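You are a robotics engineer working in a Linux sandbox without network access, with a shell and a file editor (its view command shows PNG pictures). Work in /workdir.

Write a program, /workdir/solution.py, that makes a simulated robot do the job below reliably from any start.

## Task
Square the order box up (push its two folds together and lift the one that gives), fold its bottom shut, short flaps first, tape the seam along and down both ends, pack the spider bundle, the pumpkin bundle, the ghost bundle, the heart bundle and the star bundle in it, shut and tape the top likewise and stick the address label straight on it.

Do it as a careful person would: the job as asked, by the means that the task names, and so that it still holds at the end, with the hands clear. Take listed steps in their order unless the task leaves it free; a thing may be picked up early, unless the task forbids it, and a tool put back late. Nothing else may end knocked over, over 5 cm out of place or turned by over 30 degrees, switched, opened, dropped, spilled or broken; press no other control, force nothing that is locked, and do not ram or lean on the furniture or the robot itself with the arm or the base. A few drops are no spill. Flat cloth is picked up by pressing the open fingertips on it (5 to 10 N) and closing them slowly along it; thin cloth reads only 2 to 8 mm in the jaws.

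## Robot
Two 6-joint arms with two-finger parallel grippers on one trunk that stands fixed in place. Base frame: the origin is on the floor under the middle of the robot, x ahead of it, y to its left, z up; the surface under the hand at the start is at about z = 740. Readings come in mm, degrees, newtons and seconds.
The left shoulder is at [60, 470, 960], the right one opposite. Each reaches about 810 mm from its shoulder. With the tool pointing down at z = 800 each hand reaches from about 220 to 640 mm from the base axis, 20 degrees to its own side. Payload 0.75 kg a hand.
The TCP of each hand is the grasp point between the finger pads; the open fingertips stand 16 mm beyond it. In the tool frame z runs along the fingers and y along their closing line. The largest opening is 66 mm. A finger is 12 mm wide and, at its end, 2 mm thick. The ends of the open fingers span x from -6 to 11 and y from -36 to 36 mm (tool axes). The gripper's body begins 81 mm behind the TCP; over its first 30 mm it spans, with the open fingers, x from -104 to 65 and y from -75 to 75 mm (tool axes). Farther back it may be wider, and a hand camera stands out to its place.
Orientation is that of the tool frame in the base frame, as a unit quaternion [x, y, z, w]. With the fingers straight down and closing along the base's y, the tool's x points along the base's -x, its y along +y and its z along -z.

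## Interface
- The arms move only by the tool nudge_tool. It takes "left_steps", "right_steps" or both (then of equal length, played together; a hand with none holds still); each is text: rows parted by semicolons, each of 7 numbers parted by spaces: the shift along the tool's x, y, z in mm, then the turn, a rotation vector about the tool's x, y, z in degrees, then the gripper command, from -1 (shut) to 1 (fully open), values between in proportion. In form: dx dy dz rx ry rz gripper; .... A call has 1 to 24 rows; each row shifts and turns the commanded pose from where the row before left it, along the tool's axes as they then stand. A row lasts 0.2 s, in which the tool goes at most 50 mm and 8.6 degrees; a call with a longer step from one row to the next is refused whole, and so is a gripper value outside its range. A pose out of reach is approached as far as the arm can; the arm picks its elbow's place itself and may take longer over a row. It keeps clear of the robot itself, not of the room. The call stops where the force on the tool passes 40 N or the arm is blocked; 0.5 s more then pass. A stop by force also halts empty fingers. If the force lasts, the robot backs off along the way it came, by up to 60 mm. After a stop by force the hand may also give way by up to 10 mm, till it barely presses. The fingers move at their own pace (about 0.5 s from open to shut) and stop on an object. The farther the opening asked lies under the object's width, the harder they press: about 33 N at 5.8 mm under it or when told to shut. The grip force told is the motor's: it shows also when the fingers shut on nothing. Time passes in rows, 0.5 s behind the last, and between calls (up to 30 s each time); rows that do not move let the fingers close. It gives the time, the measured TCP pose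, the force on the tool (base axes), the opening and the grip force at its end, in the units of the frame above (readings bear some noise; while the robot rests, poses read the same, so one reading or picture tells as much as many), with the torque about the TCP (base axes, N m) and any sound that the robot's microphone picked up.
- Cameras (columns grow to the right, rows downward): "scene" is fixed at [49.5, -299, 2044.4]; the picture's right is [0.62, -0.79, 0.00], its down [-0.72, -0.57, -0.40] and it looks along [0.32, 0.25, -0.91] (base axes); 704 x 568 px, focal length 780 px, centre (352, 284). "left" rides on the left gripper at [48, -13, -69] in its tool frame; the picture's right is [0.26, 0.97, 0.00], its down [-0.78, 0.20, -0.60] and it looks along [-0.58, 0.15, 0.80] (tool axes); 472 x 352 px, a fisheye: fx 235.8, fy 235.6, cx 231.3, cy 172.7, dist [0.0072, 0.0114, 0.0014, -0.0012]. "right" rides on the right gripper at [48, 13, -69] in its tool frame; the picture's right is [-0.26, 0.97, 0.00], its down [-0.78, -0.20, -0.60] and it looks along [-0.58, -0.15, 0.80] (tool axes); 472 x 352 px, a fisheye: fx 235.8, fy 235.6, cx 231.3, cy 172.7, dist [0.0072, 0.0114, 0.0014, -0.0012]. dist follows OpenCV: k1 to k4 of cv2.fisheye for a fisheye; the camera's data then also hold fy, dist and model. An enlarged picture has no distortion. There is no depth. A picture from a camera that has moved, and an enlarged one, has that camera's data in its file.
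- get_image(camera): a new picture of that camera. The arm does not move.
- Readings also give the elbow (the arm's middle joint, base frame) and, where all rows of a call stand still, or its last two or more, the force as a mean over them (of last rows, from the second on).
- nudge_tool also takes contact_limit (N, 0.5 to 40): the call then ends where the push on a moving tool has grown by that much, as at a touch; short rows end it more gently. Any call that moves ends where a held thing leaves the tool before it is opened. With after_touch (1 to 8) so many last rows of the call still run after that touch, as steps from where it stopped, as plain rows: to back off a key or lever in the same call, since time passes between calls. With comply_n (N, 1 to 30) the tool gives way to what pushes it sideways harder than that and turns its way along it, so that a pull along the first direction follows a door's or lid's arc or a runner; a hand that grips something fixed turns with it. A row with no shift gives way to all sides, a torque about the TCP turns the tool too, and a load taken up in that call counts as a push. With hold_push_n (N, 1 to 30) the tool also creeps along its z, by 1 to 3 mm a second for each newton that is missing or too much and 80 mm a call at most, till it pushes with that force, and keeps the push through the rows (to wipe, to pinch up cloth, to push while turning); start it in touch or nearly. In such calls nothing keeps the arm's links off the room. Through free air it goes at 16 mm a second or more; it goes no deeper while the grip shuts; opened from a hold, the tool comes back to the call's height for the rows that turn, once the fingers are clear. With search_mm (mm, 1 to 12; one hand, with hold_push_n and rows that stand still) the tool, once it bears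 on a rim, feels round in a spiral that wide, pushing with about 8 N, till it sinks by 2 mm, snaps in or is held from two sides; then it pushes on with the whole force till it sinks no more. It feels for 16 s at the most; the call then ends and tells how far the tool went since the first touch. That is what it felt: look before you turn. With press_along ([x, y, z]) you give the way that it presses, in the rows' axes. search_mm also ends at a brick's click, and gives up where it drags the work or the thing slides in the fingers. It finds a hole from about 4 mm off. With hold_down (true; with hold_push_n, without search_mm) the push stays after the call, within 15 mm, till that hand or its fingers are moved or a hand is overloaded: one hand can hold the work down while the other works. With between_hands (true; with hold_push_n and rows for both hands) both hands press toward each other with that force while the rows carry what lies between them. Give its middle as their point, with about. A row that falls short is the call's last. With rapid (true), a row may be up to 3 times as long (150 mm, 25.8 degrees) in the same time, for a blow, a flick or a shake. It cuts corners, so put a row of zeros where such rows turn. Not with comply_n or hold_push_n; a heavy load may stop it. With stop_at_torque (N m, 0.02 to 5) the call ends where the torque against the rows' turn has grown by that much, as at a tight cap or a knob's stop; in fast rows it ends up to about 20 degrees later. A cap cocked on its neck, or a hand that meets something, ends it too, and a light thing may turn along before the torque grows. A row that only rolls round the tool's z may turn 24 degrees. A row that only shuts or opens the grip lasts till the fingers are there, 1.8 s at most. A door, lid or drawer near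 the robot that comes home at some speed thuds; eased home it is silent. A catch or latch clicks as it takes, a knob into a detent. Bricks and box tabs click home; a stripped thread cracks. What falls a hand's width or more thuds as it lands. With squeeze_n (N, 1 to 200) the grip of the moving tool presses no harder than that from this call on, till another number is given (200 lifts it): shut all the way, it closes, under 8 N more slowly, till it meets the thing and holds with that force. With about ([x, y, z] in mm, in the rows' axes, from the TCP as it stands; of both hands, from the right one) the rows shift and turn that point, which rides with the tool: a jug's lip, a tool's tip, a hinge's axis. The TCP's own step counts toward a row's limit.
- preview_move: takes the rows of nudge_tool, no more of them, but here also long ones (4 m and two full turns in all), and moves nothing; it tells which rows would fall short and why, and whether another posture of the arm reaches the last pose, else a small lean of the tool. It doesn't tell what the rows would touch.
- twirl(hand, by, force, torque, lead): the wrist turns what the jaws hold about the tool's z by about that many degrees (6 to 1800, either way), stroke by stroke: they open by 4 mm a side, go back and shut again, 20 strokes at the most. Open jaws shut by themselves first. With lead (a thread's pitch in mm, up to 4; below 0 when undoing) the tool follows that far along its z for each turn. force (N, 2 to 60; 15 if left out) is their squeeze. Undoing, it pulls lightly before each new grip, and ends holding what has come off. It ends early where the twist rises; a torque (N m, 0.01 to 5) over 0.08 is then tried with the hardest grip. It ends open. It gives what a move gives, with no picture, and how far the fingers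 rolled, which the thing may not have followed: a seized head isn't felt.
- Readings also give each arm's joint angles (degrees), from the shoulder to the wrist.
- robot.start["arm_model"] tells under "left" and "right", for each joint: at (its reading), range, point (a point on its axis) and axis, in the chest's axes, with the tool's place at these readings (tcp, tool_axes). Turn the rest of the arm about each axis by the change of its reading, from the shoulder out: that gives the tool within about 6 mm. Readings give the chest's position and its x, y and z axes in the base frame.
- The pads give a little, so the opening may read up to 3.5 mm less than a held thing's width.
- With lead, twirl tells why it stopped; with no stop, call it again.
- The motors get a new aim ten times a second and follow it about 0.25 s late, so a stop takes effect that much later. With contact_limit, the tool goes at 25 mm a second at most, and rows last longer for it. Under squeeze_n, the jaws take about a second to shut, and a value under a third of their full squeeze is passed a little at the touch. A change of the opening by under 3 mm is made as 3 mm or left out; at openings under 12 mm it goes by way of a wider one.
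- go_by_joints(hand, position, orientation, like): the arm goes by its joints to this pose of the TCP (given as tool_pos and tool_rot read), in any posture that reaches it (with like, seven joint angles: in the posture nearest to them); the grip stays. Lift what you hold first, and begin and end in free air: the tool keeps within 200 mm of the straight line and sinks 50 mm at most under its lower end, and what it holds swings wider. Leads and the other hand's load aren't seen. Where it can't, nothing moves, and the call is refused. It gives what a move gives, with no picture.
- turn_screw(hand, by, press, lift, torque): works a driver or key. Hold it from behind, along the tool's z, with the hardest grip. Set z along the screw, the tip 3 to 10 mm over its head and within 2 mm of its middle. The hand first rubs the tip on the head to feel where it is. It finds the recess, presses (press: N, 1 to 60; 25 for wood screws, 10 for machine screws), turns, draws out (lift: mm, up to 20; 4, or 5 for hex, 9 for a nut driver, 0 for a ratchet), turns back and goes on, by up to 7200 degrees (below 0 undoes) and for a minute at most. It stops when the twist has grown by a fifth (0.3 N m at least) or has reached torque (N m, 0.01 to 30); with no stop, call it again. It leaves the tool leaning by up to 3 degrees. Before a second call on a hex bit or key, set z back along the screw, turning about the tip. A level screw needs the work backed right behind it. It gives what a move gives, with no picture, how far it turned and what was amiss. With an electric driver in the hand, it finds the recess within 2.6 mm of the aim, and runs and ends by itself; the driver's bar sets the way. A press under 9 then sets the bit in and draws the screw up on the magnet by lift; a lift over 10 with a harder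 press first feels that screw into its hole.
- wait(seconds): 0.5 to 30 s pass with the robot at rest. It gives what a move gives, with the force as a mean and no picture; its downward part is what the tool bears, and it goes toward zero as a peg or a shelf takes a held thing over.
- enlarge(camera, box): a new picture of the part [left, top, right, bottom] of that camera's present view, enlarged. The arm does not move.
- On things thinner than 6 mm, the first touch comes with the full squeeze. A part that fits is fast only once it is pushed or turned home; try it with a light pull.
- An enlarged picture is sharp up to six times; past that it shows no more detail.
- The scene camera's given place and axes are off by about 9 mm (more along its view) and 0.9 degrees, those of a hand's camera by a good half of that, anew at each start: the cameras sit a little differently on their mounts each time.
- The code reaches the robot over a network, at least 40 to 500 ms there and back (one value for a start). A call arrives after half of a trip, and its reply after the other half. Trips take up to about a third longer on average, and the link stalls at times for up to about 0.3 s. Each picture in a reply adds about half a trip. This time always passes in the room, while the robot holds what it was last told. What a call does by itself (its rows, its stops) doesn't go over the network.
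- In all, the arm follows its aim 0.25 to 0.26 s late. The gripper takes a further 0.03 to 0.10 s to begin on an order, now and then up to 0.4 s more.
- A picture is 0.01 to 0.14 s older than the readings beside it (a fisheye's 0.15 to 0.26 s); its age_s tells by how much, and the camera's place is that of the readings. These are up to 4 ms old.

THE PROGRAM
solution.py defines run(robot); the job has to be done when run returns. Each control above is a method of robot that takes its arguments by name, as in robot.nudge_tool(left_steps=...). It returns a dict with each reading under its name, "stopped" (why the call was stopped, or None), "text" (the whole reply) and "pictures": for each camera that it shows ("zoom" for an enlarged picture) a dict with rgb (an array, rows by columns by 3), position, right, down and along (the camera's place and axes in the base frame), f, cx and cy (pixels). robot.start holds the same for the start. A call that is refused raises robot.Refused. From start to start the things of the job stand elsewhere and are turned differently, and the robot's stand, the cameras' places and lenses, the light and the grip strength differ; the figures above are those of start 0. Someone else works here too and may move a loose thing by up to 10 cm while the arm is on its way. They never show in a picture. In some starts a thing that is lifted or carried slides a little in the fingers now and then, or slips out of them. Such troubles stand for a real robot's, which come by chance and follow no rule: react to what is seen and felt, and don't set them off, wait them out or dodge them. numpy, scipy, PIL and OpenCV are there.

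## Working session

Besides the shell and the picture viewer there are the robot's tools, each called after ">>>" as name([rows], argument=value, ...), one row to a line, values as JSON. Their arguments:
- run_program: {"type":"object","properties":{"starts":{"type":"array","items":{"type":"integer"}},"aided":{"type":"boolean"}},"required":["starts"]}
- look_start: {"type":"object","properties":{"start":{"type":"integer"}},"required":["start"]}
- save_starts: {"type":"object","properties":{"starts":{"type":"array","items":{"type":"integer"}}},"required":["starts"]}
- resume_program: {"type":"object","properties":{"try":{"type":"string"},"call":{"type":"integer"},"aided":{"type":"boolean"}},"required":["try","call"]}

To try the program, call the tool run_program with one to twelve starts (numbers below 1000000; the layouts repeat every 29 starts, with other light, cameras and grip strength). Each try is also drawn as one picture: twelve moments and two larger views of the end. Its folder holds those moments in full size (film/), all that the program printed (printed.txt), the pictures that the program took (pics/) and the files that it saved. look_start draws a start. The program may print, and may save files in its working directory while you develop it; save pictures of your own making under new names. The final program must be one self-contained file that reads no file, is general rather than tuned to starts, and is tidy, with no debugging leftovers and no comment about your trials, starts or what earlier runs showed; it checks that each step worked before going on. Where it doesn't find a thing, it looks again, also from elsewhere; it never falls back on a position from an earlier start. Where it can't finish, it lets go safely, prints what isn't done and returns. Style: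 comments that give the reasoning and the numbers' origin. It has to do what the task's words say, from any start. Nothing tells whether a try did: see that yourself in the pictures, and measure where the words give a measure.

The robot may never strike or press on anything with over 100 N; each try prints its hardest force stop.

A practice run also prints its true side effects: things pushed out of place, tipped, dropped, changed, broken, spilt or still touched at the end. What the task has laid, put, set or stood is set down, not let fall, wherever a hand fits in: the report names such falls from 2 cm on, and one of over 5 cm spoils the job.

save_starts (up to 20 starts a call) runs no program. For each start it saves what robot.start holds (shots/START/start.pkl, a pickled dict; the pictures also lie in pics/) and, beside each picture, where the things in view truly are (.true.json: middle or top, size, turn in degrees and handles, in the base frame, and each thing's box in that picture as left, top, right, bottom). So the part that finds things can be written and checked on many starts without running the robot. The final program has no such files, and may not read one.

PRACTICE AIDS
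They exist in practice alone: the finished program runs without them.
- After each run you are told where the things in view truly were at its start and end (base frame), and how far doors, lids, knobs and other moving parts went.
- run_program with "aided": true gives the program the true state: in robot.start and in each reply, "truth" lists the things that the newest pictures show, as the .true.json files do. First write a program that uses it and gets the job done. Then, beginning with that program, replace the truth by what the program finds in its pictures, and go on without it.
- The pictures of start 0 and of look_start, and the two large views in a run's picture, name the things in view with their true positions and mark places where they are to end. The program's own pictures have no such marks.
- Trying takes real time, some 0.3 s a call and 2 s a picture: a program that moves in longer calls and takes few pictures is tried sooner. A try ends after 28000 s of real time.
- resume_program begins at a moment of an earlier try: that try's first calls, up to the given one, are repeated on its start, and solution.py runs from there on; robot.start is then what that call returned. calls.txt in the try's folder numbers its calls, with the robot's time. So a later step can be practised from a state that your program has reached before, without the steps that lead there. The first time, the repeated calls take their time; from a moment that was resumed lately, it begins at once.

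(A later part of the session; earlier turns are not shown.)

```bash
cd /workdir && wc -l src/* dev/hooks.py && cat runs/041_start12/log.txt | tail -n 150
```

```text
  205 src/1_base.py
  418 src/2_vision.py
  250 src/3_motion.py
   62 src/4_things.py
   95 src/5_poses.py
  318 src/6_job.py
   87 dev/hooks.py
 1435 total
0 ===== 0 find the things
1 to/travel l [ 270  659 1001] err [ 0.2 -0.9  1.1] F [3 3 2] w 66 q [-42 -14 113   0  80 -42]
3 to/travel r [ 268 -661 1002] err [-2.  -0.6  1.6] F [ 4 -2  2] w 66 q [-42 -14 113   0  80 -42]
5   fit s ok  190 0.94 s1 [486.6 -98.4 -96.1] shear 2 [ 0. -0. -0. -0.] | wall [486.6 -98.4 741.8] | true front [ 480. -113.  742.] yaw -96.0 tilt 0 
6 to/travel l [ 441  -12 1018] err [ 1.7  0.4 -4.1] F [-4  4 -1] w 66 q [40 27 73 49 51 84]
9 to/travel l [379 -84 933] err [-0.8 -0.1 -2.6] F [-2  4  1] w 66 q [ 72  38  71 -55  48 -82]
11 to/travel l [394 -14 960] err [ 0.4  2.  -5.2] F [ 2 -2 -1] w 66 q [50 36 55 17 72  3]
13 to/travel l [329 -91 905] err [-0.2 -0.6  1.5] F [-2  9 -1] w 66 q [ 76  54  38 -37  80 -10]
15 to/travel l [ 351  140 1053] err [-0.6 -1.9 -1.5] F [ 4 -6  2] w 66 q [ 63  29  55 -34 114 -55]
16   fit l ok  250 0.99 s2 [ 484.3 -107.2  -96. ] shear 2 [ 0. -0. -0. -0.] | wall [ 484.3 -107.2  741.8] | true fb=0 lb=0 lt=0 l=2
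16   fit l ok  133 0.99 s3 [ 484.7 -111.   -95.8] shear 2 [ 0. -0. -0. -0.] | wall [ 484.7 -111.   741.8] | true fb=0 lb=0 lt=0 l=2
16   fit l ok  234 1.00 s0 [ 484.1 -111.3  -95.8] shear 2 [ 0. -0.  0. -0.] | wall [ 484.1 -111.3  741.8] | true fb=0 lb=0 lt=0 l=2
16   fit l ok  98 0.98 s0 [ 484.  -111.7  -95.8] shear 2 [ 0. -0.  0. -0.] | wall [ 484.  -111.7  741.8] | true fb=0 lb=0 lt=0 l=2
18 to/travel l [ 269  660 1003] err [-0.7 -0.3  2.7] F [3 2 1] w 66 q [-42 -15 114   0  81 -42]
19 to/travel r [ 452 -282 1051] err [ 1.4  0.4 -1.8] F [-5 -2 -1] w 66 q [ 8  2 97 40 71 86]
22 to/travel r [ 417 -233  963] err [-2.3  0.9 -3.6] F [1 0 2] w 66 q [ 45   2 110 -30  51 -92]
24 to/travel r [ 355 -217 1000] err [0.5 1.3 1.3] F [-2 -3 -2] w 66 q [ 47   5  93 -11  82  -3]
26 to/travel r [ 308 -143  901] err [0.2 0.8 0.8] F [ 0 -4  0] w 66 q [ 72  27  91 -39  86  24]
28 to/travel r [ 394 -350 1064] err [-0.9  0.3 -0. ] F [ 0  2 -2] w 66 q [ 39   6  87 -34 103 -54]
29   fit r ok  174 0.97 s0 [ 484.5 -111.3  -95.7] shear 2 [ 0. -0.  0. -0.] | wall [ 484.5 -111.3  741.8] | true bb=0 bt=0 b=178 rb=-0 rt=-0 r=2
29   fit r ok  113 0.98 s1 [ 481.9 -112.7  -95.7] shear 2 [ 0. -0.  0. -0.] | wall [ 481.9 -112.7  741.8] | true bb=0 bt=0 b=178 rb=-0 rt=-0 r=2
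29   fit r ok  146 0.97 s0 [ 481.3 -112.9  -95.8] shear 2 [ 0. -0.  0. -0.] | wall [ 481.3 -112.9  741.8] | true bb=0 bt=0 b=178 rb=-0 rt=-0 r=2
29   fit r ok  109 0.99 s0 [ 481.3 -113.3  -95.8] shear 2 [-0.  0.  0. -0.] | wall [ 481.3 -113.3  741.8] | true bb=0 bt=0 b=178 rb=-0 rt=-0 r=2
29 edge 247.5 board [445. 183. -75.] gun [ 378. -485.    3.] label [ 610. -296.   -6.] scores [88.  57.6 81.8 86.9]
30 ===== 1 choose
30 stand [ 365. -110.  -38.] 18.75
30 ===== 2 room
30 room [ 481.3 -113.3  -95.8] -12.116112812387364 (array([ 398.8, -127.9,  -90. ]), np.float64(7.517346939872368))
31 to/travel r [ 465 -254  857] err [-2.5 -1.7 -2.8] F [1 1 2] w 66 q [ 28  20 101   0  47  -1]
33   fit r+s ok  186 0.92 s0 [ 481.2 -113.   -95.8] shear 2 [ 0.  0. -0.  0.] | wall [ 481.2 -113.   741.8] | true bb=0 bt=0 b=178 fb=0 ft=0 rb=-0 rt=-0 r=2
34 _run_code/make_room r [ 466 -252  766] err [-1.   0.1  0.9] F [1 2 1] w 66 q [ 29  30 105   0  32  -1]
35 _run_code/make_room r [ 402 -269  754] err [ 2.8 -0.7  4.1] F [7 2 8] w 66 q [ 30  24 121   2  22  -6]
36 _run_code/make_room r [ 401 -268  881] err [ 2.  -0.6  0.5] F [ 1  0 -2] w 66 q [ 31   7 115   1  45  -6]
38   fit r+s ok  182 0.90 s5 [ 424.8 -130.   -97.2] shear 2 [1. 1. 0. 0.] | wall [ 424.8 -130.   741.8] | true bb=0 bt=0 b=178 fb=0 ft=-0 l=2 rb=0 rt=0 r=2
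38 room [ 424.8 -130.   -97.2] -6.902884740119788 (array([ 370.4, -129.4,  -90. ]), np.float64(7.529003731553644))
39 to/travel r [ 408 -268  862] err [1.1 1.3 1.7] F [1 1 1] w 66 q [ 30  10 116   1  42  -1]
41   fit r+s ok  158 0.90 s0 [ 424.8 -129.5  -97.2] shear 2 [1. 1. 0. 1.] | wall [ 424.8 -129.5  741.8] | true bb=0 bt=0 b=178 fb=0 ft=-0 l=2 rb=0 rt=0 r=2
42 _run_code/make_room r [ 406 -269  764] err [-1.7 -0.4 -1.2] F [0 1 1] w 66 q [ 30  23 119   1  26  -2]
43 _run_code/make_room r [ 373 -271  754] err [ 3.  -1.5  4. ] F [8 3 8] w 66 q [ 32  21 127   3  19  -8]
44 _run_code/make_room r [ 372 -270  881] err [ 1.2 -0.6  0.8] F [ 0  0 -4] w 66 q [ 32   2 121   2  44  -7]
46   fit r+s ok  184 0.93 s5 [ 394.5 -132.6  -97.4] shear 2 [2. 1. 0. 1.] | wall [ 394.5 -132.6  741.8] | true bb=0 bt=0 b=178 fb=0 ft=-0 l=2 rb=0 rt=0 r=2
46 room [ 394.5 -132.6  -97.4] -6.495091772193213 (array([ 385.4, -133.6, -102. ]), np.float64(7.69592984049325))
47 to/travel r [ 375 -272  860] err [-1.1 -1.   0. ] F [0 0 2] w 66 q [ 32   5 122   0  40  -1]
49   fit r+s ok  167 0.90 s0 [ 394.5 -132.4  -97.4] shear 2 [ 2.  1. -0.  1.] | wall [ 394.5 -132.4  741.8] | true bb=0 bt=0 b=178 fb=0 ft=-0 l=2 rb=0 rt=0 r=2
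50 _run_code/make_room r [ 376 -270  765] err [-0.8  0.7  0.1] F [1 1 1] w 66 q [ 33  19 126   0  22  -1]
51 _run_code/make_room r [ 360 -272  754] err [ 3.8 -1.5  3.9] F [7 2 9] w 66 q [ 35  20 129  -4  18  11]
52 _run_code/make_room r [ 358 -270  879] err [ 1.6  0.4 -0.7] F [ 0  0 -3] w 66 q [ 35   1 123  -2  43   7]
54   fit r+s ok  191 0.96 s1 [ 390.7 -132.6 -101.2] shear 2 [ 3.  1. -0.  0.] | wall [ 390.7 -132.6  741.8] | true bb=0 bt=0 b=178 fb=0 ft=-0 l=2 rb=0 rt=0 r=2
55 ===== 3 square
56 to/travel l [416  -9 835] err [ 1.   0.9 -5. ] F [-4  5  1] w 0 q [45 45 66 29 57 19]
57 to/travel r [ 337 -402  842] err [-0.2  0.6  1.6] F [ 5  0 -3] w 0 q [ -5   0 139  38  45 -24]
59   fit l+r ok  95 0.91 s0 [ 390.9 -132.6 -101.2] shear 2 [ 3.  2. -0.  0.] | wall [ 390.9 -132.6  741.8] | true front [ 388. -132.  742.] yaw -101.0 tilt 0 b=178 lb=0 lt=0 l=2 rb=0 rt=0 r=2
60 _run_code/square_up l [415  -9 756] err [-0.5  0.5  1.1] F [-2  3  2] w 0 q [45 52 69 34 48 11] | r [ 337 -403  754] err [-0.9 -1.  -0.8] F [ 1 -1  2] w 0 q [ -6  17 141  56  31 -46]
61 _run_code/square_up l [413  -7 740] err [-2.4  2.9 -0.2] F [-4  7 15] w 0 q [45 54 69 35 47 10] | r [ 337 -404  739] err [-0.4 -1.6 -0.7] F [-9 -3 14] w 0 q [ -5  21 140  59  29 -51]
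61 table [-0.2 -0.7]
62 _run_code/square_up l [414 -10 744] err [-0.2  2.5 -2.5] F [ 0  1 -1] w 0 q [45 54 68 34 48 12] | r [ 340 -400  751] err [ 1.8 -0.1  0.2] F [ 2  0 -4] w 0 q [ -4  18 141  57  30 -47]
63 _run_code/square_up l [413 -18 742] err [-0.3  0.1  1. ] F [-4  5  2] w 0 q [46 55 67 34 47 12] | r [ 339 -395  746] err [ 0.5 -0.1  0.5] F [-3  0  3] w 0 q [ -4  20 140  59  30 -49]
64 square_up/settle l [413 -19 741] err [-0.6 -1.3  0.3] F [-4  5  1] w 0 q [46 55 66 34 48 12]
65 square_up/settle l [413 -19 740] err [-0.5 -1.  -1.1] F [ 3 -5  0] w 0 q [46 55 66 34 47 12] | r [ 339 -394  745] err [-0.1  0.4 -0.3] F [ 1 -1  2] w 0 q [ -4  20 140  60  30 -49]
66 square_up/settle l [413 -18 740] err [-0.7  0.3 -1.3] F [ 4 -6  0] w 0 q [46 55 66 34 47 12]
67 _run_code/square_up l [380 -68 759] err [-32.1 -42.8  17.8] F [-4  4  1] w 0 q [51 56 63 36 46 13] | r [ 334 -358  755] err [-6.6 29.3  8.9] F [-2  0  1] w 0 q [  0  20 140  63  34 -48]
68 _run_code/square_up l [380 -68 759] err [-31.9 -43.4  18.2] F [-2  3  1] w 0 q [51 56 63 36 46 14] | r [ 330 -359  779] err [-10.5  28.4   8.5] F [ 3  1 -4] w 0 q [  1  14 140  55  37 -40]
69   fit s ok  115 0.90 s3 [ 396.  -115.4 -101.9] shear 6 [ 3.  2.  1. -1.] | wall [ 396.  -115.4  741.8] | true front [ 393. -113.  742.] yaw -102.0 tilt 0 b=178 fb=0 ft=0 lb=0 lt=0 l=2 rb=0 r=2
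69 FAILED square Trouble('the fold did not give') [('run', 1424), ('square_up', 1231)]
```

```bash
cd /workdir && cat src/1_base.py src/2_vision.py
```

```text
import itertools
import math
import re
from typing import NamedTuple

import cv2
import numpy as np
from scipy.spatial.transform import Rotation

X, Y, Z = np.eye(3)
ZERO = np.zeros(3)
HANDS = ('left', 'right')
TABLE = 740.0


class Trouble(Exception):
    """A step did not go as planned."""


class OutOfReach(Trouble):
    """No posture of the arm gives a pose; nothing has moved."""


# ---------------------------------------------------------------- geometry

def norm(v):
    return np.linalg.norm(v, axis=-1)


def unit(v):
    v = np.asarray(v, float)
    return v / norm(v)[..., None]


def sin(deg):
    return np.sin(np.radians(deg))


def cos(deg):
    return np.cos(np.radians(deg))


def wrap(deg, period=360):
    return (deg + period / 2) % period - period / 2


def heading(deg):
    return np.array([cos(deg), sin(deg), 0.0])


def yaw_of(v):
    return math.degrees(math.atan2(v[1], v[0]))


def level(v):
    return np.asarray(v, float) * [1, 1, 0]


def turn(vector):
    """The rotation matrix of a rotation vector."""
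    return cv2.Rodrigues(np.radians(np.asarray(vector, float)))[0]


def turn_of(R):
    """The rotation vector of a rotation matrix."""
    return np.degrees(Rotation.from_matrix(R).as_rotvec())


def spin(axis, deg):
    """Rotation matrices about the coordinate axis 0, 1 or 2, for any array of angles."""
    i, j = (axis + 1) % 3, (axis + 2) % 3
    R = np.zeros(np.shape(deg) + (3, 3))
    R[..., axis, axis] = 1
    R[..., i, i] = R[..., j, j] = cos(deg)
    R[..., j, i], R[..., i, j] = sin(deg), -sin(deg)
    return R


def frame(z, x=None, y=None):
    """Tool axes with the fingers along z, and x or y as near as may be to the one given."""
    z = unit(z)
    y = unit(np.cross(z, x if y is None else np.cross(y, z)))
    return np.column_stack([np.cross(y, z), y, z])


def leaning(*leans):
    """The fingers' direction when the wrist leans from the vertical by (level direction, angle) pairs."""
    return unit(-Z - sum(d * sin(a) / cos(a) for d, a in leans))


class Pose(NamedTuple):
    """A pose of the point between the fingertips, the opening (None: as it is) and the push to exert."""
    p: np.ndarray
    R: np.ndarray
    gap: float = None
    push: np.ndarray = ZERO

    def moved(self, shift):
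        return self._replace(p=self.p + shift)

    def but(self, **changes):
        return self._replace(**changes)

    def toward(self, other, t):
        return Pose(self.p + (other.p - self.p) * t, self.R @ turn(t * turn_of(self.R.T @ other.R)),
                    self.gap if other.gap is None else other.gap, self.push + (other.push - self.push) * t)

    def steps_to(self, other, mm, deg):
        return math.ceil(max(norm(other.p - self.p) / mm, norm(turn_of(self.R.T @ other.R)) / deg, 1))


class Solids(NamedTuple):
    """Cuboids: their middles, axes and half sizes."""
    middle: np.ndarray
    axes: np.ndarray
    half: np.ndarray

    @staticmethod
    def of(items):
        return Solids(*(np.array(column, float) for column in zip(*items)))

    def placed(self, p, R):
        return Solids(p + self.middle @ R.T, R @ self.axes, self.half)

    def plus(self, other):
        return Solids(*(np.concatenate(pair) for pair in zip(self, other)))

    def distance(self, points):
        """From each point to the nearest cuboid; below 0 inside."""
        out = np.abs((points.reshape(-1, 3) - self.middle[:, None]) @ self.axes) - self.half[:, None]
        return (norm(np.maximum(out, 0)) + np.minimum(out.max(-1), 0)).min(0).reshape(points.shape[:-1])

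    def depth(self, eye, rays):
        """How far each ray goes to the first cuboid; infinite if it misses them all."""
        start = (eye - self.middle)[:, None] @ self.axes
        along = rays.reshape(-1, 3) @ self.axes + 1e-12
        a, b = (-self.half[:, None] - start) / along, (self.half[:, None] - start) / along
        enter, leave = np.minimum(a, b).max(-1), np.maximum(a, b).min(-1)
        return np.where((enter < leave) & (enter > 0), enter, np.inf).min(0).reshape(rays.shape[:-1])


# ---------------------------------------------------------------- the arms' build

# Lengths and ranges as robot.start["arm_model"] gives them. The fingertips are 16 mm beyond the TCP.
SIDE = {'left': 1, 'right': -1}
SHOULDER = {hand: np.array([60.0, 470.0 * SIDE[hand], 960.0]) for hand in HANDS}
UPPER_ARM, FOREARM, TIP, HAND = np.array([60.0, 0.0, 300.0]), 300.0, 16.0, 215.7
# The wrist's bend is kept on its positive side: rows that pass through zero there shift the command.
RANGE = np.array([[-175, 175], [-104, 70], [2, 178], [-175, 175], [6, 126], [-175, 175]], float)
TOOL_AXES = spin(1, 90)
OPEN = 66.0


def links(hand, q):
    """Elbow, wrist, fingertip and tool axes for any array of six joint angles."""
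    s = -SIDE[hand]
    upper = spin(2, s * q[..., 0]) @ spin(1, q[..., 1])
    lower = upper @ spin(1, q[..., 2] - 90)
    R = lower @ spin(0, s * q[..., 3]) @ spin(1, q[..., 4]) @ spin(0, s * q[..., 5]) @ TOOL_AXES
    elbow = SHOULDER[hand] + upper @ UPPER_ARM
    wrist = elbow + FOREARM * lower[..., 0]
    return elbow, wrist, wrist + HAND * R[..., 2], R


def forward(hand, q):
    return Pose(*links(hand, q)[2:])


def inverse(hand, pose):
    """The joint angles for a pose, or None where the arm is too short (5 mm are kept in hand)."""
    s, upper, offset = -SIDE[hand], norm(UPPER_ARM), yaw_of(UPPER_ARM[[2, 0]])
    w = pose.p - HAND * pose.R[:, 2] - SHOULDER[hand]
    d = norm(w)
    if not 120 < d < upper + FOREARM - 5:
        return None
    q1 = math.degrees(math.acos(w[2] / d) - math.acos((upper ** 2 + d * d - FOREARM ** 2) / (2 * upper * d))) - offset
    q2 = 180 + offset - math.degrees(math.acos((upper ** 2 + FOREARM ** 2 - d * d) / (2 * upper * FOREARM)))
    M = (spin(2, yaw_of(w)) @ spin(1, q1 + q2 - 90)).T @ pose.R @ TOOL_AXES.T
    return np.array([s * yaw_of(w), q1, q2, s * yaw_of([-M[2, 0], M[1, 0]]),
                     math.degrees(math.acos(np.clip(M[0, 0], -1, 1))), s * yaw_of([M[0, 2], M[0, 1]])])


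def spare(q):
    """Degrees to the nearest end of a joint's range."""
    return -math.inf if q is None else float(np.minimum(q - RANGE[:, 0], RANGE[:, 1] - q).min())


# The hand as balls (x, y, z, radius; tool axes, from the fingertips), after the spans in its description:
# a finger (y from its pad), then the rail, the fisheye camera, the second camera, motor and wrist.
FINGER_BALLS = np.array([[0, 1, -5, 6], [2, 5, -18, 9], [5, 10, -34, 12], [7, 16, -52, 17], [9, 18, -76, 20]], float)
BODY_BALLS = np.array([[0, y, -119, 23] for y in (-53, -26, 0, 26, 53)]
                      + [[46, 0, -94, 25], [-45, 0, -145, 18], [-86, 0, -132, 26], [0, 0, -155, 40], [0, 0, -212, 40]], float)


def balls(hand, q, gap, load=None):
    """Middles and radii of balls that cover the arm, its hand and what that holds."""
    elbow, wrist, p, R = links(hand, q)
    finger = FINGER_BALLS + [0, gap / 2, 0, 0]
    tool = np.vstack([finger, finger * [1, -1, 1, 1], BODY_BALLS] + ([] if load is None else [load]))
    t = np.linspace(0.14, 1, 7)[:, None]
    arm = [a[..., None, :] + (b - a)[..., None, :] * t for a, b in ((wrist, elbow), (elbow, SHOULDER[hand]))]
    middles = np.concatenate([p[..., None, :] + tool[:, :3] @ np.swapaxes(R, -1, -2), *arm], axis=-2)
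    return middles, np.r_[tool[:, 3], [38] * 7, [52] * 7]


# ---------------------------------------------------------------- pictures

class View:
    """A picture with its lens. An 'eye' is the camera's Pose, its axes right, down and along."""

    def __init__(self, camera, picture):
        self.camera = camera
        self.rgb = balanced(cv2.GaussianBlur(picture['rgb'].astype(np.float32), (0, 0), 0.7))
        u, _, v = np.linalg.svd(np.column_stack([picture['right'], picture['down'], picture['along']]))
        self.told = Pose(np.array(picture['position'], float), u @ v)
        self.focal = np.array([picture['f'], picture.get('fy', picture['f'])])
        self.centre = np.array([picture['cx'], picture['cy']])
        self.bulge = [*picture['dist'][::-1], 1] if picture.get('model') == 'fisheye' else None
        self.eye = self.told
        self.joints = None
        self.free = np.ones(self.rgb.shape[:2], np.float32)

    def pixels(self, points, eye=None):
        eye = eye or self.eye
        d = (points - eye.p) @ eye.R
        if self.bulge is None:
            return self.centre + self.focal * d[..., :2] / np.maximum(d[..., 2:], 1)
        r = norm(d[..., :2])[..., None] + 1e-9
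        t = np.minimum(np.arctan2(r, d[..., 2:]), 1.6)
        return self.centre + self.focal * d[..., :2] / r * t * np.polyval(self.bulge, t * t)

    def rays(self, pixels, eye=None):
        a = (pixels - self.centre) / self.focal
        r = norm(a)[..., None] + 1e-9
        t = np.arctan(r)
        if self.bulge is not None:
            for _ in range(4):
                t = np.minimum(r, 1.6) / np.polyval(self.bulge, t * t)
        return np.concatenate([a / r * np.sin(t), np.cos(t)], axis=-1) @ (eye or self.eye).R.T

    def hide(self, points, grow):
        """Mark the hull of these points as showing the robot."""
        hull = np.zeros(self.free.shape, np.uint8)
        cv2.fillConvexPoly(hull, cv2.convexHull(self.pixels(points, self.told).round().astype(np.int32)), 1)
        self.free[cv2.dilate(hull, np.ones((grow, grow), np.uint8)) > 0] = 0

    def hide_balls(self, middles, radii):
        off = middles - self.eye.p
        for px, size, ahead in zip(self.pixels(middles), radii / norm(off), unit(off) @ self.eye.R[:, 2]):
            if ahead > 0.2:
                cv2.circle(self.free, tuple(px.round().astype(int)), int(self.focal[0] * min(size, 0.8)), 0, -1)

    def sample(self, pixels):
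        """Colours at an array of pixels; NaN outside the picture and on the robot."""
        pixels = pixels.astype(np.float32)
        colour, free = (cv2.remap(image, pixels[..., 0], pixels[..., 1], cv2.INTER_LINEAR) for image in (self.rgb, self.free))
        return np.where(free[..., None] > 0.99, colour, np.nan)


def log_ratio(rgb, a, b):
    """Ratios of channels hardly change with shade; the 8 grey levels calm the noise in the dark."""
    return np.log((rgb[..., a] + 8) / (rgb[..., b] + 8))


def balanced(rgb):
    """Take out colour cast and exposure: what is bright and nearly grey, mostly the table, becomes a grey of 140."""
    some = rgb[::4, ::4].reshape(-1, 3)
    grey = some[(np.abs(log_ratio(some, 0, 2)) < 0.26) & (some.min(1) > 85)]
    if len(grey) < 200:
        return rgb
    brightness = grey.mean(1, keepdims=True)
    return rgb / np.median(grey / brightness, axis=0) * (140 / np.median(brightness))


def ramp(value, low, high):
    return np.clip((value - low) / (high - low), 0, 1)


def card_like(rgb):
    """ln(red/blue) is within 0.15 of zero for the grey table, and 0.5 to 1 for card."""
    return ramp(log_ratio(rgb, 0, 2), 0.05, 0.55)


def red_like(rgb):
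    """The gun's red falls off from red to green only; card and orange cloth fall off evenly down to blue."""
    return ramp(log_ratio(rgb, 0, 1) - log_ratio(rgb, 1, 2), 0.2, 0.6)


def paper_like(rgb):
    return ramp(rgb.min(-1), 100, 175)


def board_like(rgb):
    """Darker than the table, or coloured like a bundle."""
    return np.maximum(1 - ramp(rgb.mean(-1), 88, 118), ramp(log_ratio(rgb, 0, 2), 0.1, 0.3))


class Outline(NamedTuple):
    """Points on a model's outline: on which solid, where on it, and their pixels and outward normals."""
    solid: np.ndarray
    spot: np.ndarray
    pixel: np.ndarray
    normal: np.ndarray

    def points(self, solids):
        return solids.middle[self.solid] + (solids.axes[self.solid] @ self.spot[..., None])[..., 0]

    def only(self, keep):
        return Outline(*(column[keep] for column in self))


def outline_of(solids, view, eye, spacing=8):
    """Sample every edge of the solids, and keep what has solid on one side in the picture and none on the other."""
    rows = []
    for k, half in enumerate(solids.half):
        for a in range(3):
            n = int(2 * half[a] / spacing)
            for signs in itertools.product((-1, 1), repeat=2):
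                spot = np.roll(np.column_stack([(np.arange(n) * 2 + 1) / max(n, 1) - 1, np.tile(signs, (n, 1))]), a, axis=1)
                rows.append(np.column_stack([np.full(n, k), np.full(n, a), spot * half]))
    rows = np.vstack(rows)
    solid, axis = rows[:, :2].astype(int).T
    points = Outline(solid, rows[:, 2:], None, None).points(solids)
    pixel = view.pixels(points, eye)
    normal = unit((view.pixels(points + solids.axes[solid, :, axis], eye) - pixel)[:, ::-1] * [1, -1] + 1e-9)
    line = Outline(solid, rows[:, 2:], pixel, normal).only(np.isfinite(view.sample(pixel[None])[0, :, 0]))
    if not len(line.solid):
        return line
    probes = line.pixel[:, None] + np.array([-4, -0.4, 0.4, 4])[:, None] * line.normal[:, None]
    covered = np.isfinite(solids.depth(eye.p, view.rays(probes, eye)))
    inward = (covered == [0, 0, 1, 1]).all(1)
    line.normal[inward] *= -1
    return line.only(inward | (covered == [1, 1, 0, 0]).all(1))


def find_edges(view, line, likeness, reach):
    """Move each outline point along its normal to the nearest step from the thing to something else."""
    s = np.arange(-reach - 3, reach + 3.1, 0.5)
    rgb = view.sample(line.pixel[:, None] + s[:, None] * line.normal[:, None])
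    windows = np.lib.stride_tricks.sliding_window_view(rgb, 13, axis=1)
    inner, outer = windows[..., :4].mean(-1), windows[..., -4:].mean(-1)
    step = np.nan_to_num(likeness(inner) - likeness(outer)) > 0.4
    # The edge lies where the colour is halfway between both sides: the area under the profile tells where.
    change = (inner - outer)[..., None]
    share = ((windows - outer[..., None]) * change).sum(2) / ((change ** 2).sum(2) + 1e-6)
    off = np.nan_to_num(share.sum(-1) / 2 - 3.25, nan=9)
    cost = np.where(step & (np.abs(off) < 0.6), np.abs(s[6:-6] + off), np.inf)
    rows, best = np.arange(len(cost)), cost.argmin(1)
    found = line._replace(pixel=line.pixel + (s[6:-6][best] + off[rows, best])[:, None] * line.normal)
    return found.only(np.isfinite(cost[rows, best]))


class Fit(NamedTuple):
    x: np.ndarray
    covariance: np.ndarray
    points: int         # outline points in sight
    share: float        # the part of them that lies on an edge in the picture
    surprise: float     # how far the result is from the prior, as a squared Mahalanobis distance

    @property
    def good(self):
        return self.points > 25 and self.share > 0.6 and self.surprise < 60


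def fit_outline(views, solids_at, eyes_at, likeness, prior, covariance, start=None, reaches=(20, 13, 8, 5, 3, 3)):
    """Bring a model's outline onto the edges in the views, weighed against a Gaussian prior on its parameters.

    The search for edges narrows from round to round, and what stays far off counts less and less.
    """
    x = np.array(prior if start is None else start, float)
    information = np.linalg.inv(covariance)
    for reach in reaches:
        solids, eyes = solids_at(x), eyes_at(x)
        lines = [outline_of(solids, view, eye) for view, eye in zip(views, eyes)]
        edges = [find_edges(view, line, likeness, reach) if len(line.solid) else line for view, line in zip(views, lines)]

        def misses(x):
            solids = solids_at(x)
            return np.concatenate([((view.pixels(edge.points(solids), eye) - edge.pixel) * edge.normal).sum(1)
                                   for view, eye, edge in zip(views, eyes_at(x), edges)])

        miss = misses(x)
        slope = np.column_stack([(misses(x + 0.01 * e) - miss) / 0.01 for e in np.eye(len(x))])
        scale, step = max(reach / 4, 0.8), np.zeros(len(x))
        for _ in range(6):
            weight = 1 / (1 + ((miss + slope @ step) / scale) ** 2) / max(scale, 2) ** 2
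            normal = slope.T @ (slope * weight[:, None]) + information
            step = -np.linalg.solve(normal, slope.T @ (weight * miss) + information @ (x - prior))
        x += step
    points = sum(len(line.solid) for line in lines)
    share = (np.abs(miss + slope @ step) < 1.5).sum() / max(points, 1)
    return Fit(x, np.linalg.inv(normal), points, share, (x - prior) @ information @ (x - prior))


def rough_shift(views, solids, middle, likeness, mm, deg):
    """Try shifts and turns of a thing on the table; gives (x, y, yaw) of the one whose outline shows best."""
    shifts = np.linspace(-mm, mm, 2 * math.ceil(mm / 7) + 1)
    shifts = np.array(list(itertools.product(shifts, shifts, [0])))
    yaws = np.linspace(-deg, deg, 2 * math.ceil(deg / 4) + 1)
    score = -0.02 * (norm(shifts) / mm)[None] - 0.02 * np.abs(yaws / deg)[:, None]
    for view in views:
        line = outline_of(solids, view, view.eye, 16)
        if len(line.solid) < 5:
            continue
        points = line.points(solids)
        # Probes 6 mm to either side of the outline, fixed to the thing, bridge the gaps of the grid.
        aside = view.rays(line.pixel + line.normal) - view.rays(line.pixel)
        for i, yaw in enumerate(yaws):
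            inner, outer = (likeness(view.sample(view.pixels(
                (points + side * unit(aside) - middle) @ spin(2, yaw).T + middle + shifts[:, None]))) for side in (-6, 6))
            score[i] += np.nan_to_num(inner - outer).mean(1)
    i, j = np.unravel_index(score.argmax(), score.shape)
    return np.array([*shifts[j, :2], yaws[i]])


class Plan:
    """Views laid onto a level plane, so that lengths and angles on it can be read off."""

    def __init__(self, views, middle, size, mm):
        self.mm, self.origin = mm, np.array([middle[0] - size[0] / 2, middle[1] - size[1] / 2, middle[2]])
        i, j = np.meshgrid(np.arange(0, size[0], mm), np.arange(0, size[1], mm))
        points = self.points = self.origin + np.stack([i, j, 0 * i], axis=-1)
        self.rgb, best = np.full(points.shape, np.nan, np.float32), np.zeros(i.shape)
        for view in views:
            # Each point is taken from the view that looks down on it most steeply.
            rgb, steep = view.sample(view.pixels(points)), unit(view.eye.p - points)[..., 2]
            better = np.isfinite(rgb[..., 0]) & (steep > best)
            self.rgb[better], best[better] = rgb[better], steep[better]

    def point(self, column, row):
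        return self.origin + [column * self.mm, row * self.mm, 0]

    def best_match(self, image, solids, yaws, rim=14):
        """Place (x, y, yaw) and score (1 at best) where the image is 1 within the solids' footprint and 0 round it."""
        image = np.nan_to_num(2 * image - 1).astype(np.float32)
        r = int(((norm(solids.middle[:, :2]) + norm(solids.half[:, :2])).max() + rim) / self.mm) + 1
        grid = np.stack(np.mgrid[-r:r + 1, -r:r + 1, 0:1], axis=-1)[:, :, 0, [1, 0, 2]] * self.mm
        footprint = Solids(level(solids.middle), solids.axes, solids.half + [0, 0, 1000])
        best = (None, -1)
        for yaw in yaws:
            out = footprint.distance(grid @ spin(2, yaw))
            inside, around = out < 0, (out >= 0) & (out < rim)
            kernel = (inside / inside.sum() - around / around.sum()).astype(np.float32) / 2
            _, score, _, at = cv2.minMaxLoc(cv2.filter2D(image, -1, kernel, borderType=cv2.BORDER_CONSTANT))
            if score > best[1]:
                best = (np.array([*self.point(*at)[:2], yaw]), score)
        return best


def at_place(solids, place):
    return solids.placed(np.array([*place[:2], 0]), spin(2, place[2]))


def refine(views, solids, likeness, place):
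    """The place (x, y, yaw) of a thing from its outline, starting some mm off; None if the outline does not show."""
    fit = fit_outline(views, lambda x: at_place(solids, x), lambda x: [view.eye for view in views], likeness,
                      place, np.diag([15.0, 15.0, 6.0]) ** 2, reaches=(13, 8, 5, 3, 3))
    return fit.x if fit.good else None


# ---------------------------------------------------------------- what is known of the robot's errors and the box

# Where the top corner of an open finger shows in its camera, on the plane of the fingertips (tool axes).
FINGER_CORNER = np.array([8.2, 33.6, 0.0])


class Rig:
    """One Gaussian estimate of the errors in the readings, and of where the box stands.

    The box has known sizes and stands on a known table, so every picture of it measures the camera's true pose.
    For each arm: offsets of the six joints, shift and turn of the shoulder, shift and turn of the camera's mount.
    The spreads follow the robot's description (some mm, and 2 to 6 degrees at the hand, mostly from the wrist).
    """
    PART = {'left': np.arange(18), 'right': np.arange(18, 36), 'scene': np.arange(36, 42), 'box': np.arange(42, 45)}
    ARM_SPREAD = [0.8, 0.6, 0.6, 2.2, 1.8, 1.8, 4, 4, 4, 0.5, 0.8, 0.3, 4, 4, 4, 0.4, 0.4, 0.4]
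    PLAY = 0.25     # degrees by which each joint may lie off its reading from one picture to the next

    def __init__(self):
        self.x = np.zeros(45)
        self.covariance = np.diag(np.array(2 * self.ARM_SPREAD + [9, 9, 14, 0.6, 0.6, 0.6] + [100, 100, 30], float) ** 2)

    def tool(self, hand, q, x=None):
        """Where the fingertips truly are when the joints read q."""
        error = (self.x if x is None else x)[self.PART[hand]]
        pose, base = forward(hand, q + error[:6]), turn(error[9:12])
        return Pose(SHOULDER[hand] + error[6:9] + base @ (pose.p - SHOULDER[hand]), base @ pose.R)

    def joints(self, hand, pose):
        """What the joints will read when the fingertips truly are at this pose; None if it is out of reach."""
        error = self.x[self.PART[hand]]
        back = turn(-error[9:12])
        q = inverse(hand, Pose(SHOULDER[hand] + back @ (pose.p - SHOULDER[hand] - error[6:9]), back @ pose.R))
        return None if q is None else q - error[:6]

    def eye(self, view, x=None, play=0):
        error = (self.x if x is None else x)[self.PART[view.camera]]
        if view.camera == 'scene':
            return Pose(view.told.p + error[:3], turn(error[3:]) @ view.told.R)
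        read, true = forward(view.camera, view.joints), self.tool(view.camera, view.joints + play, x)
        return Pose(true.p + true.R @ (read.R.T @ (view.told.p - read.p) + error[12:15]),
                    true.R @ turn(error[15:]) @ read.R.T @ view.told.R)

    def update(self, miss, spread):
        """A Kalman step: miss(x) would be zero but for noise of that spread. An unlikely miss is left out."""
        now = miss(self.x)
        slope = np.column_stack([(miss(self.x + 0.01 * e) - now) / 0.01 for e in np.eye(len(self.x))])
        weight = np.linalg.inv(slope @ self.covariance @ slope.T + spread ** 2 * np.eye(len(now)))
        if now @ weight @ now < 25:
            gain = self.covariance @ slope.T @ weight
            self.x -= gain @ now
            self.covariance -= gain @ slope @ self.covariance

    def see_fingers(self, views):
        """The open fingers' top corners tell how the camera sits. Only the fingers are dark in all of the views."""
        view, read = views[0], forward(views[0].camera, views[0].joints)
        brightest = np.max([v.rgb.mean(-1) / np.percentile(v.rgb, 75) for v in views], axis=0).astype(np.float32)
        for side in (-1, 1):
            spots = np.stack(np.meshgrid(np.arange(-8, 22, 0.2), side * np.arange(20, 50, 0.2), 0, indexing='ij'), -1)[:, :, 0]
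            pixels = view.pixels(read.p + spots @ read.R.T, view.told).astype(np.float32)
            shade = cv2.remap(brightest, pixels[..., 0], pixels[..., 1], cv2.INTER_LINEAR)
            dark = shade < np.percentile(shade, (3, 80)).mean()
            corner = pixels[dark][(spots[dark] @ [1, -0.2 * side, 0]).argmax()]

            def miss(x):
                tool = self.tool(view.camera, view.joints, x)
                return view.pixels(tool.p + tool.R @ (FINGER_CORNER * [1, side, 1]), self.eye(view, x)) - corner
            self.update(miss, 1.2)


# The box, as measured in the pictures: inside 220 x 150, walls 90 high, flaps 75 long, card 3.5 thick.
# The long flaps are hinged one thickness farther out than the short ones, so that they lie on top.
HALF_LONG, HALF_WIDE, CARD, FLAP = 110.0, 75.0, 3.5, 75.0
LONG_HINGE, SHORT_HINGE = 46.5, 42.75       # from the walls' middle
FLAT = 2.0                                  # the angle between the walls of the flat box


class Box:
    """The box's shape. Its x runs along the long walls and its z toward the end that is being worked on.

    The flaps' angles (0 straight, 90 shut) go round: long at -y, short at +x, long at +y, short at -x.
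    """

    def __init__(self):
        self.lying = True
        self.shear = FLAT
        self.flaps = np.zeros(4)
        self.far_flaps = 0.0

    def axes(self, yaw):
        return spin(2, yaw) @ spin(0, 90 if self.lying else 0)

    def middle(self, place, shear=None):
        """A lying box is placed by its lowest wall, which stays put while the others swing."""
        if self.lying:
            swing = heading(self.shear if shear is None else shear) * HALF_WIDE
            return np.array([*place[:2], TABLE + CARD]) + self.axes(place[2]) @ swing
        return np.array([*place[:2], TABLE + LONG_HINGE + max(FLAP * cos(self.far_flaps) - 0.8, CARD / 2)])

    def panels(self, place, change=np.zeros(8)):
        """Walls and flaps at (x, y, yaw); change: of height, two tilts, shear and the four flaps."""
        shear = self.shear + change[3]
        across, items = heading(shear), []
        sides = ((-HALF_WIDE * across, X, HALF_LONG, LONG_HINGE), (HALF_LONG * X, across, HALF_WIDE, SHORT_HINGE),
                 (HALF_WIDE * across, -X, HALF_LONG, LONG_HINGE), (-HALF_LONG * X, -across, HALF_WIDE, SHORT_HINGE))
        for (inner, along, half, hinge), angle in zip(sides, self.flaps + change[4:]):
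            out = np.array([along[1], -along[0], 0])
            wall = inner + out * CARD / 2
            items.append((wall, np.array([along, -out, Z]).T, (half + 1, CARD / 2, hinge - 0.5)))
            for end, a in ((Z, angle), (-Z, self.far_flaps)):
                way, face = end * cos(a) - out * sin(a), out * cos(a) + end * sin(a)
                items.append((wall + end * hinge + way * (FLAP - 0.6) / 2, np.array([along, face, way]).T,
                              (half - 2, CARD / 2, (FLAP - 0.6) / 2)))
        return Solids.of(items).placed(self.middle(place, shear) + change[0] * Z,
                                       turn([change[1], change[2], 0]) @ self.axes(place[2]))


def fit_box(rig, box, views, moved=(0, 0), shear=1.0, flaps=3.0, tilt=0.4):
    """Fit the box in the views and, if it is found, improve the rig's estimate and the box's shape.

    moved: mm and degrees by which it may have slid; shear, flaps, tilt: the degrees by which these are unsure.
    If it does not fit well there, it is sought as far off as someone may have pushed it.
    """
    cameras = list(dict.fromkeys(view.camera for view in views))
    used = np.concatenate([Rig.PART[name] for name in ['box'] + cameras])
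    n = len(used)
    extra = np.r_[0.7 + 2 * tilt, tilt, tilt, shear, np.broadcast_to(flaps, 4), [Rig.PLAY] * 6 * len(views)]
    prior = np.r_[rig.x[used], 0 * extra]
    cache = {}

    def solids_at(x):
        key = (*x[:3], *x[n:n + 8])
        if key not in cache:
            cache[key] = box.panels(x[:3], x[n:n + 8])
        return cache[key]

    def eyes_at(x):
        full = rig.x.copy()
        full[used] = x[:n]
        return [rig.eye(view, full, play) for view, play in zip(views, x[n + 8:].reshape(-1, 6))]

    def attempt(mm, deg):
        known = rig.covariance + np.diag(np.r_[np.zeros(42), mm, mm, deg] / 2) ** 2
        covariance = np.diag(np.r_[np.zeros(n), extra ** 2])
        covariance[:n, :n] = known[np.ix_(used, used)]
        start = prior.copy()
        if mm > 10:
            start[:3] += rough_shift(views, solids_at(prior), np.r_[prior[:2], 0], card_like, mm, deg)
        return fit_outline(views, solids_at, eyes_at, card_like, prior, covariance, start), known

    fit, known = attempt(*moved)
    if fit.share < 0.85 or not fit.good:
        fit, known = max((fit, known), attempt(120, 32), key=lambda found: found[0].good * found[0].share)
    if fit.good:
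        # The rest of the estimate follows through its correlation with what was fitted.
        before = known[np.ix_(used, used)]
        gain = known[:, used] @ np.linalg.inv(before)
        rig.x += gain @ (fit.x - prior)[:n]
        rig.covariance = known + gain @ (fit.covariance[:n, :n] - before) @ gain.T
        box.shear += fit.x[n + 3]
        box.flaps = box.flaps + fit.x[n + 4:n + 8]
        for view, eye in zip(views, eyes_at(fit.x)):
            view.eye = eye
    return fit
```

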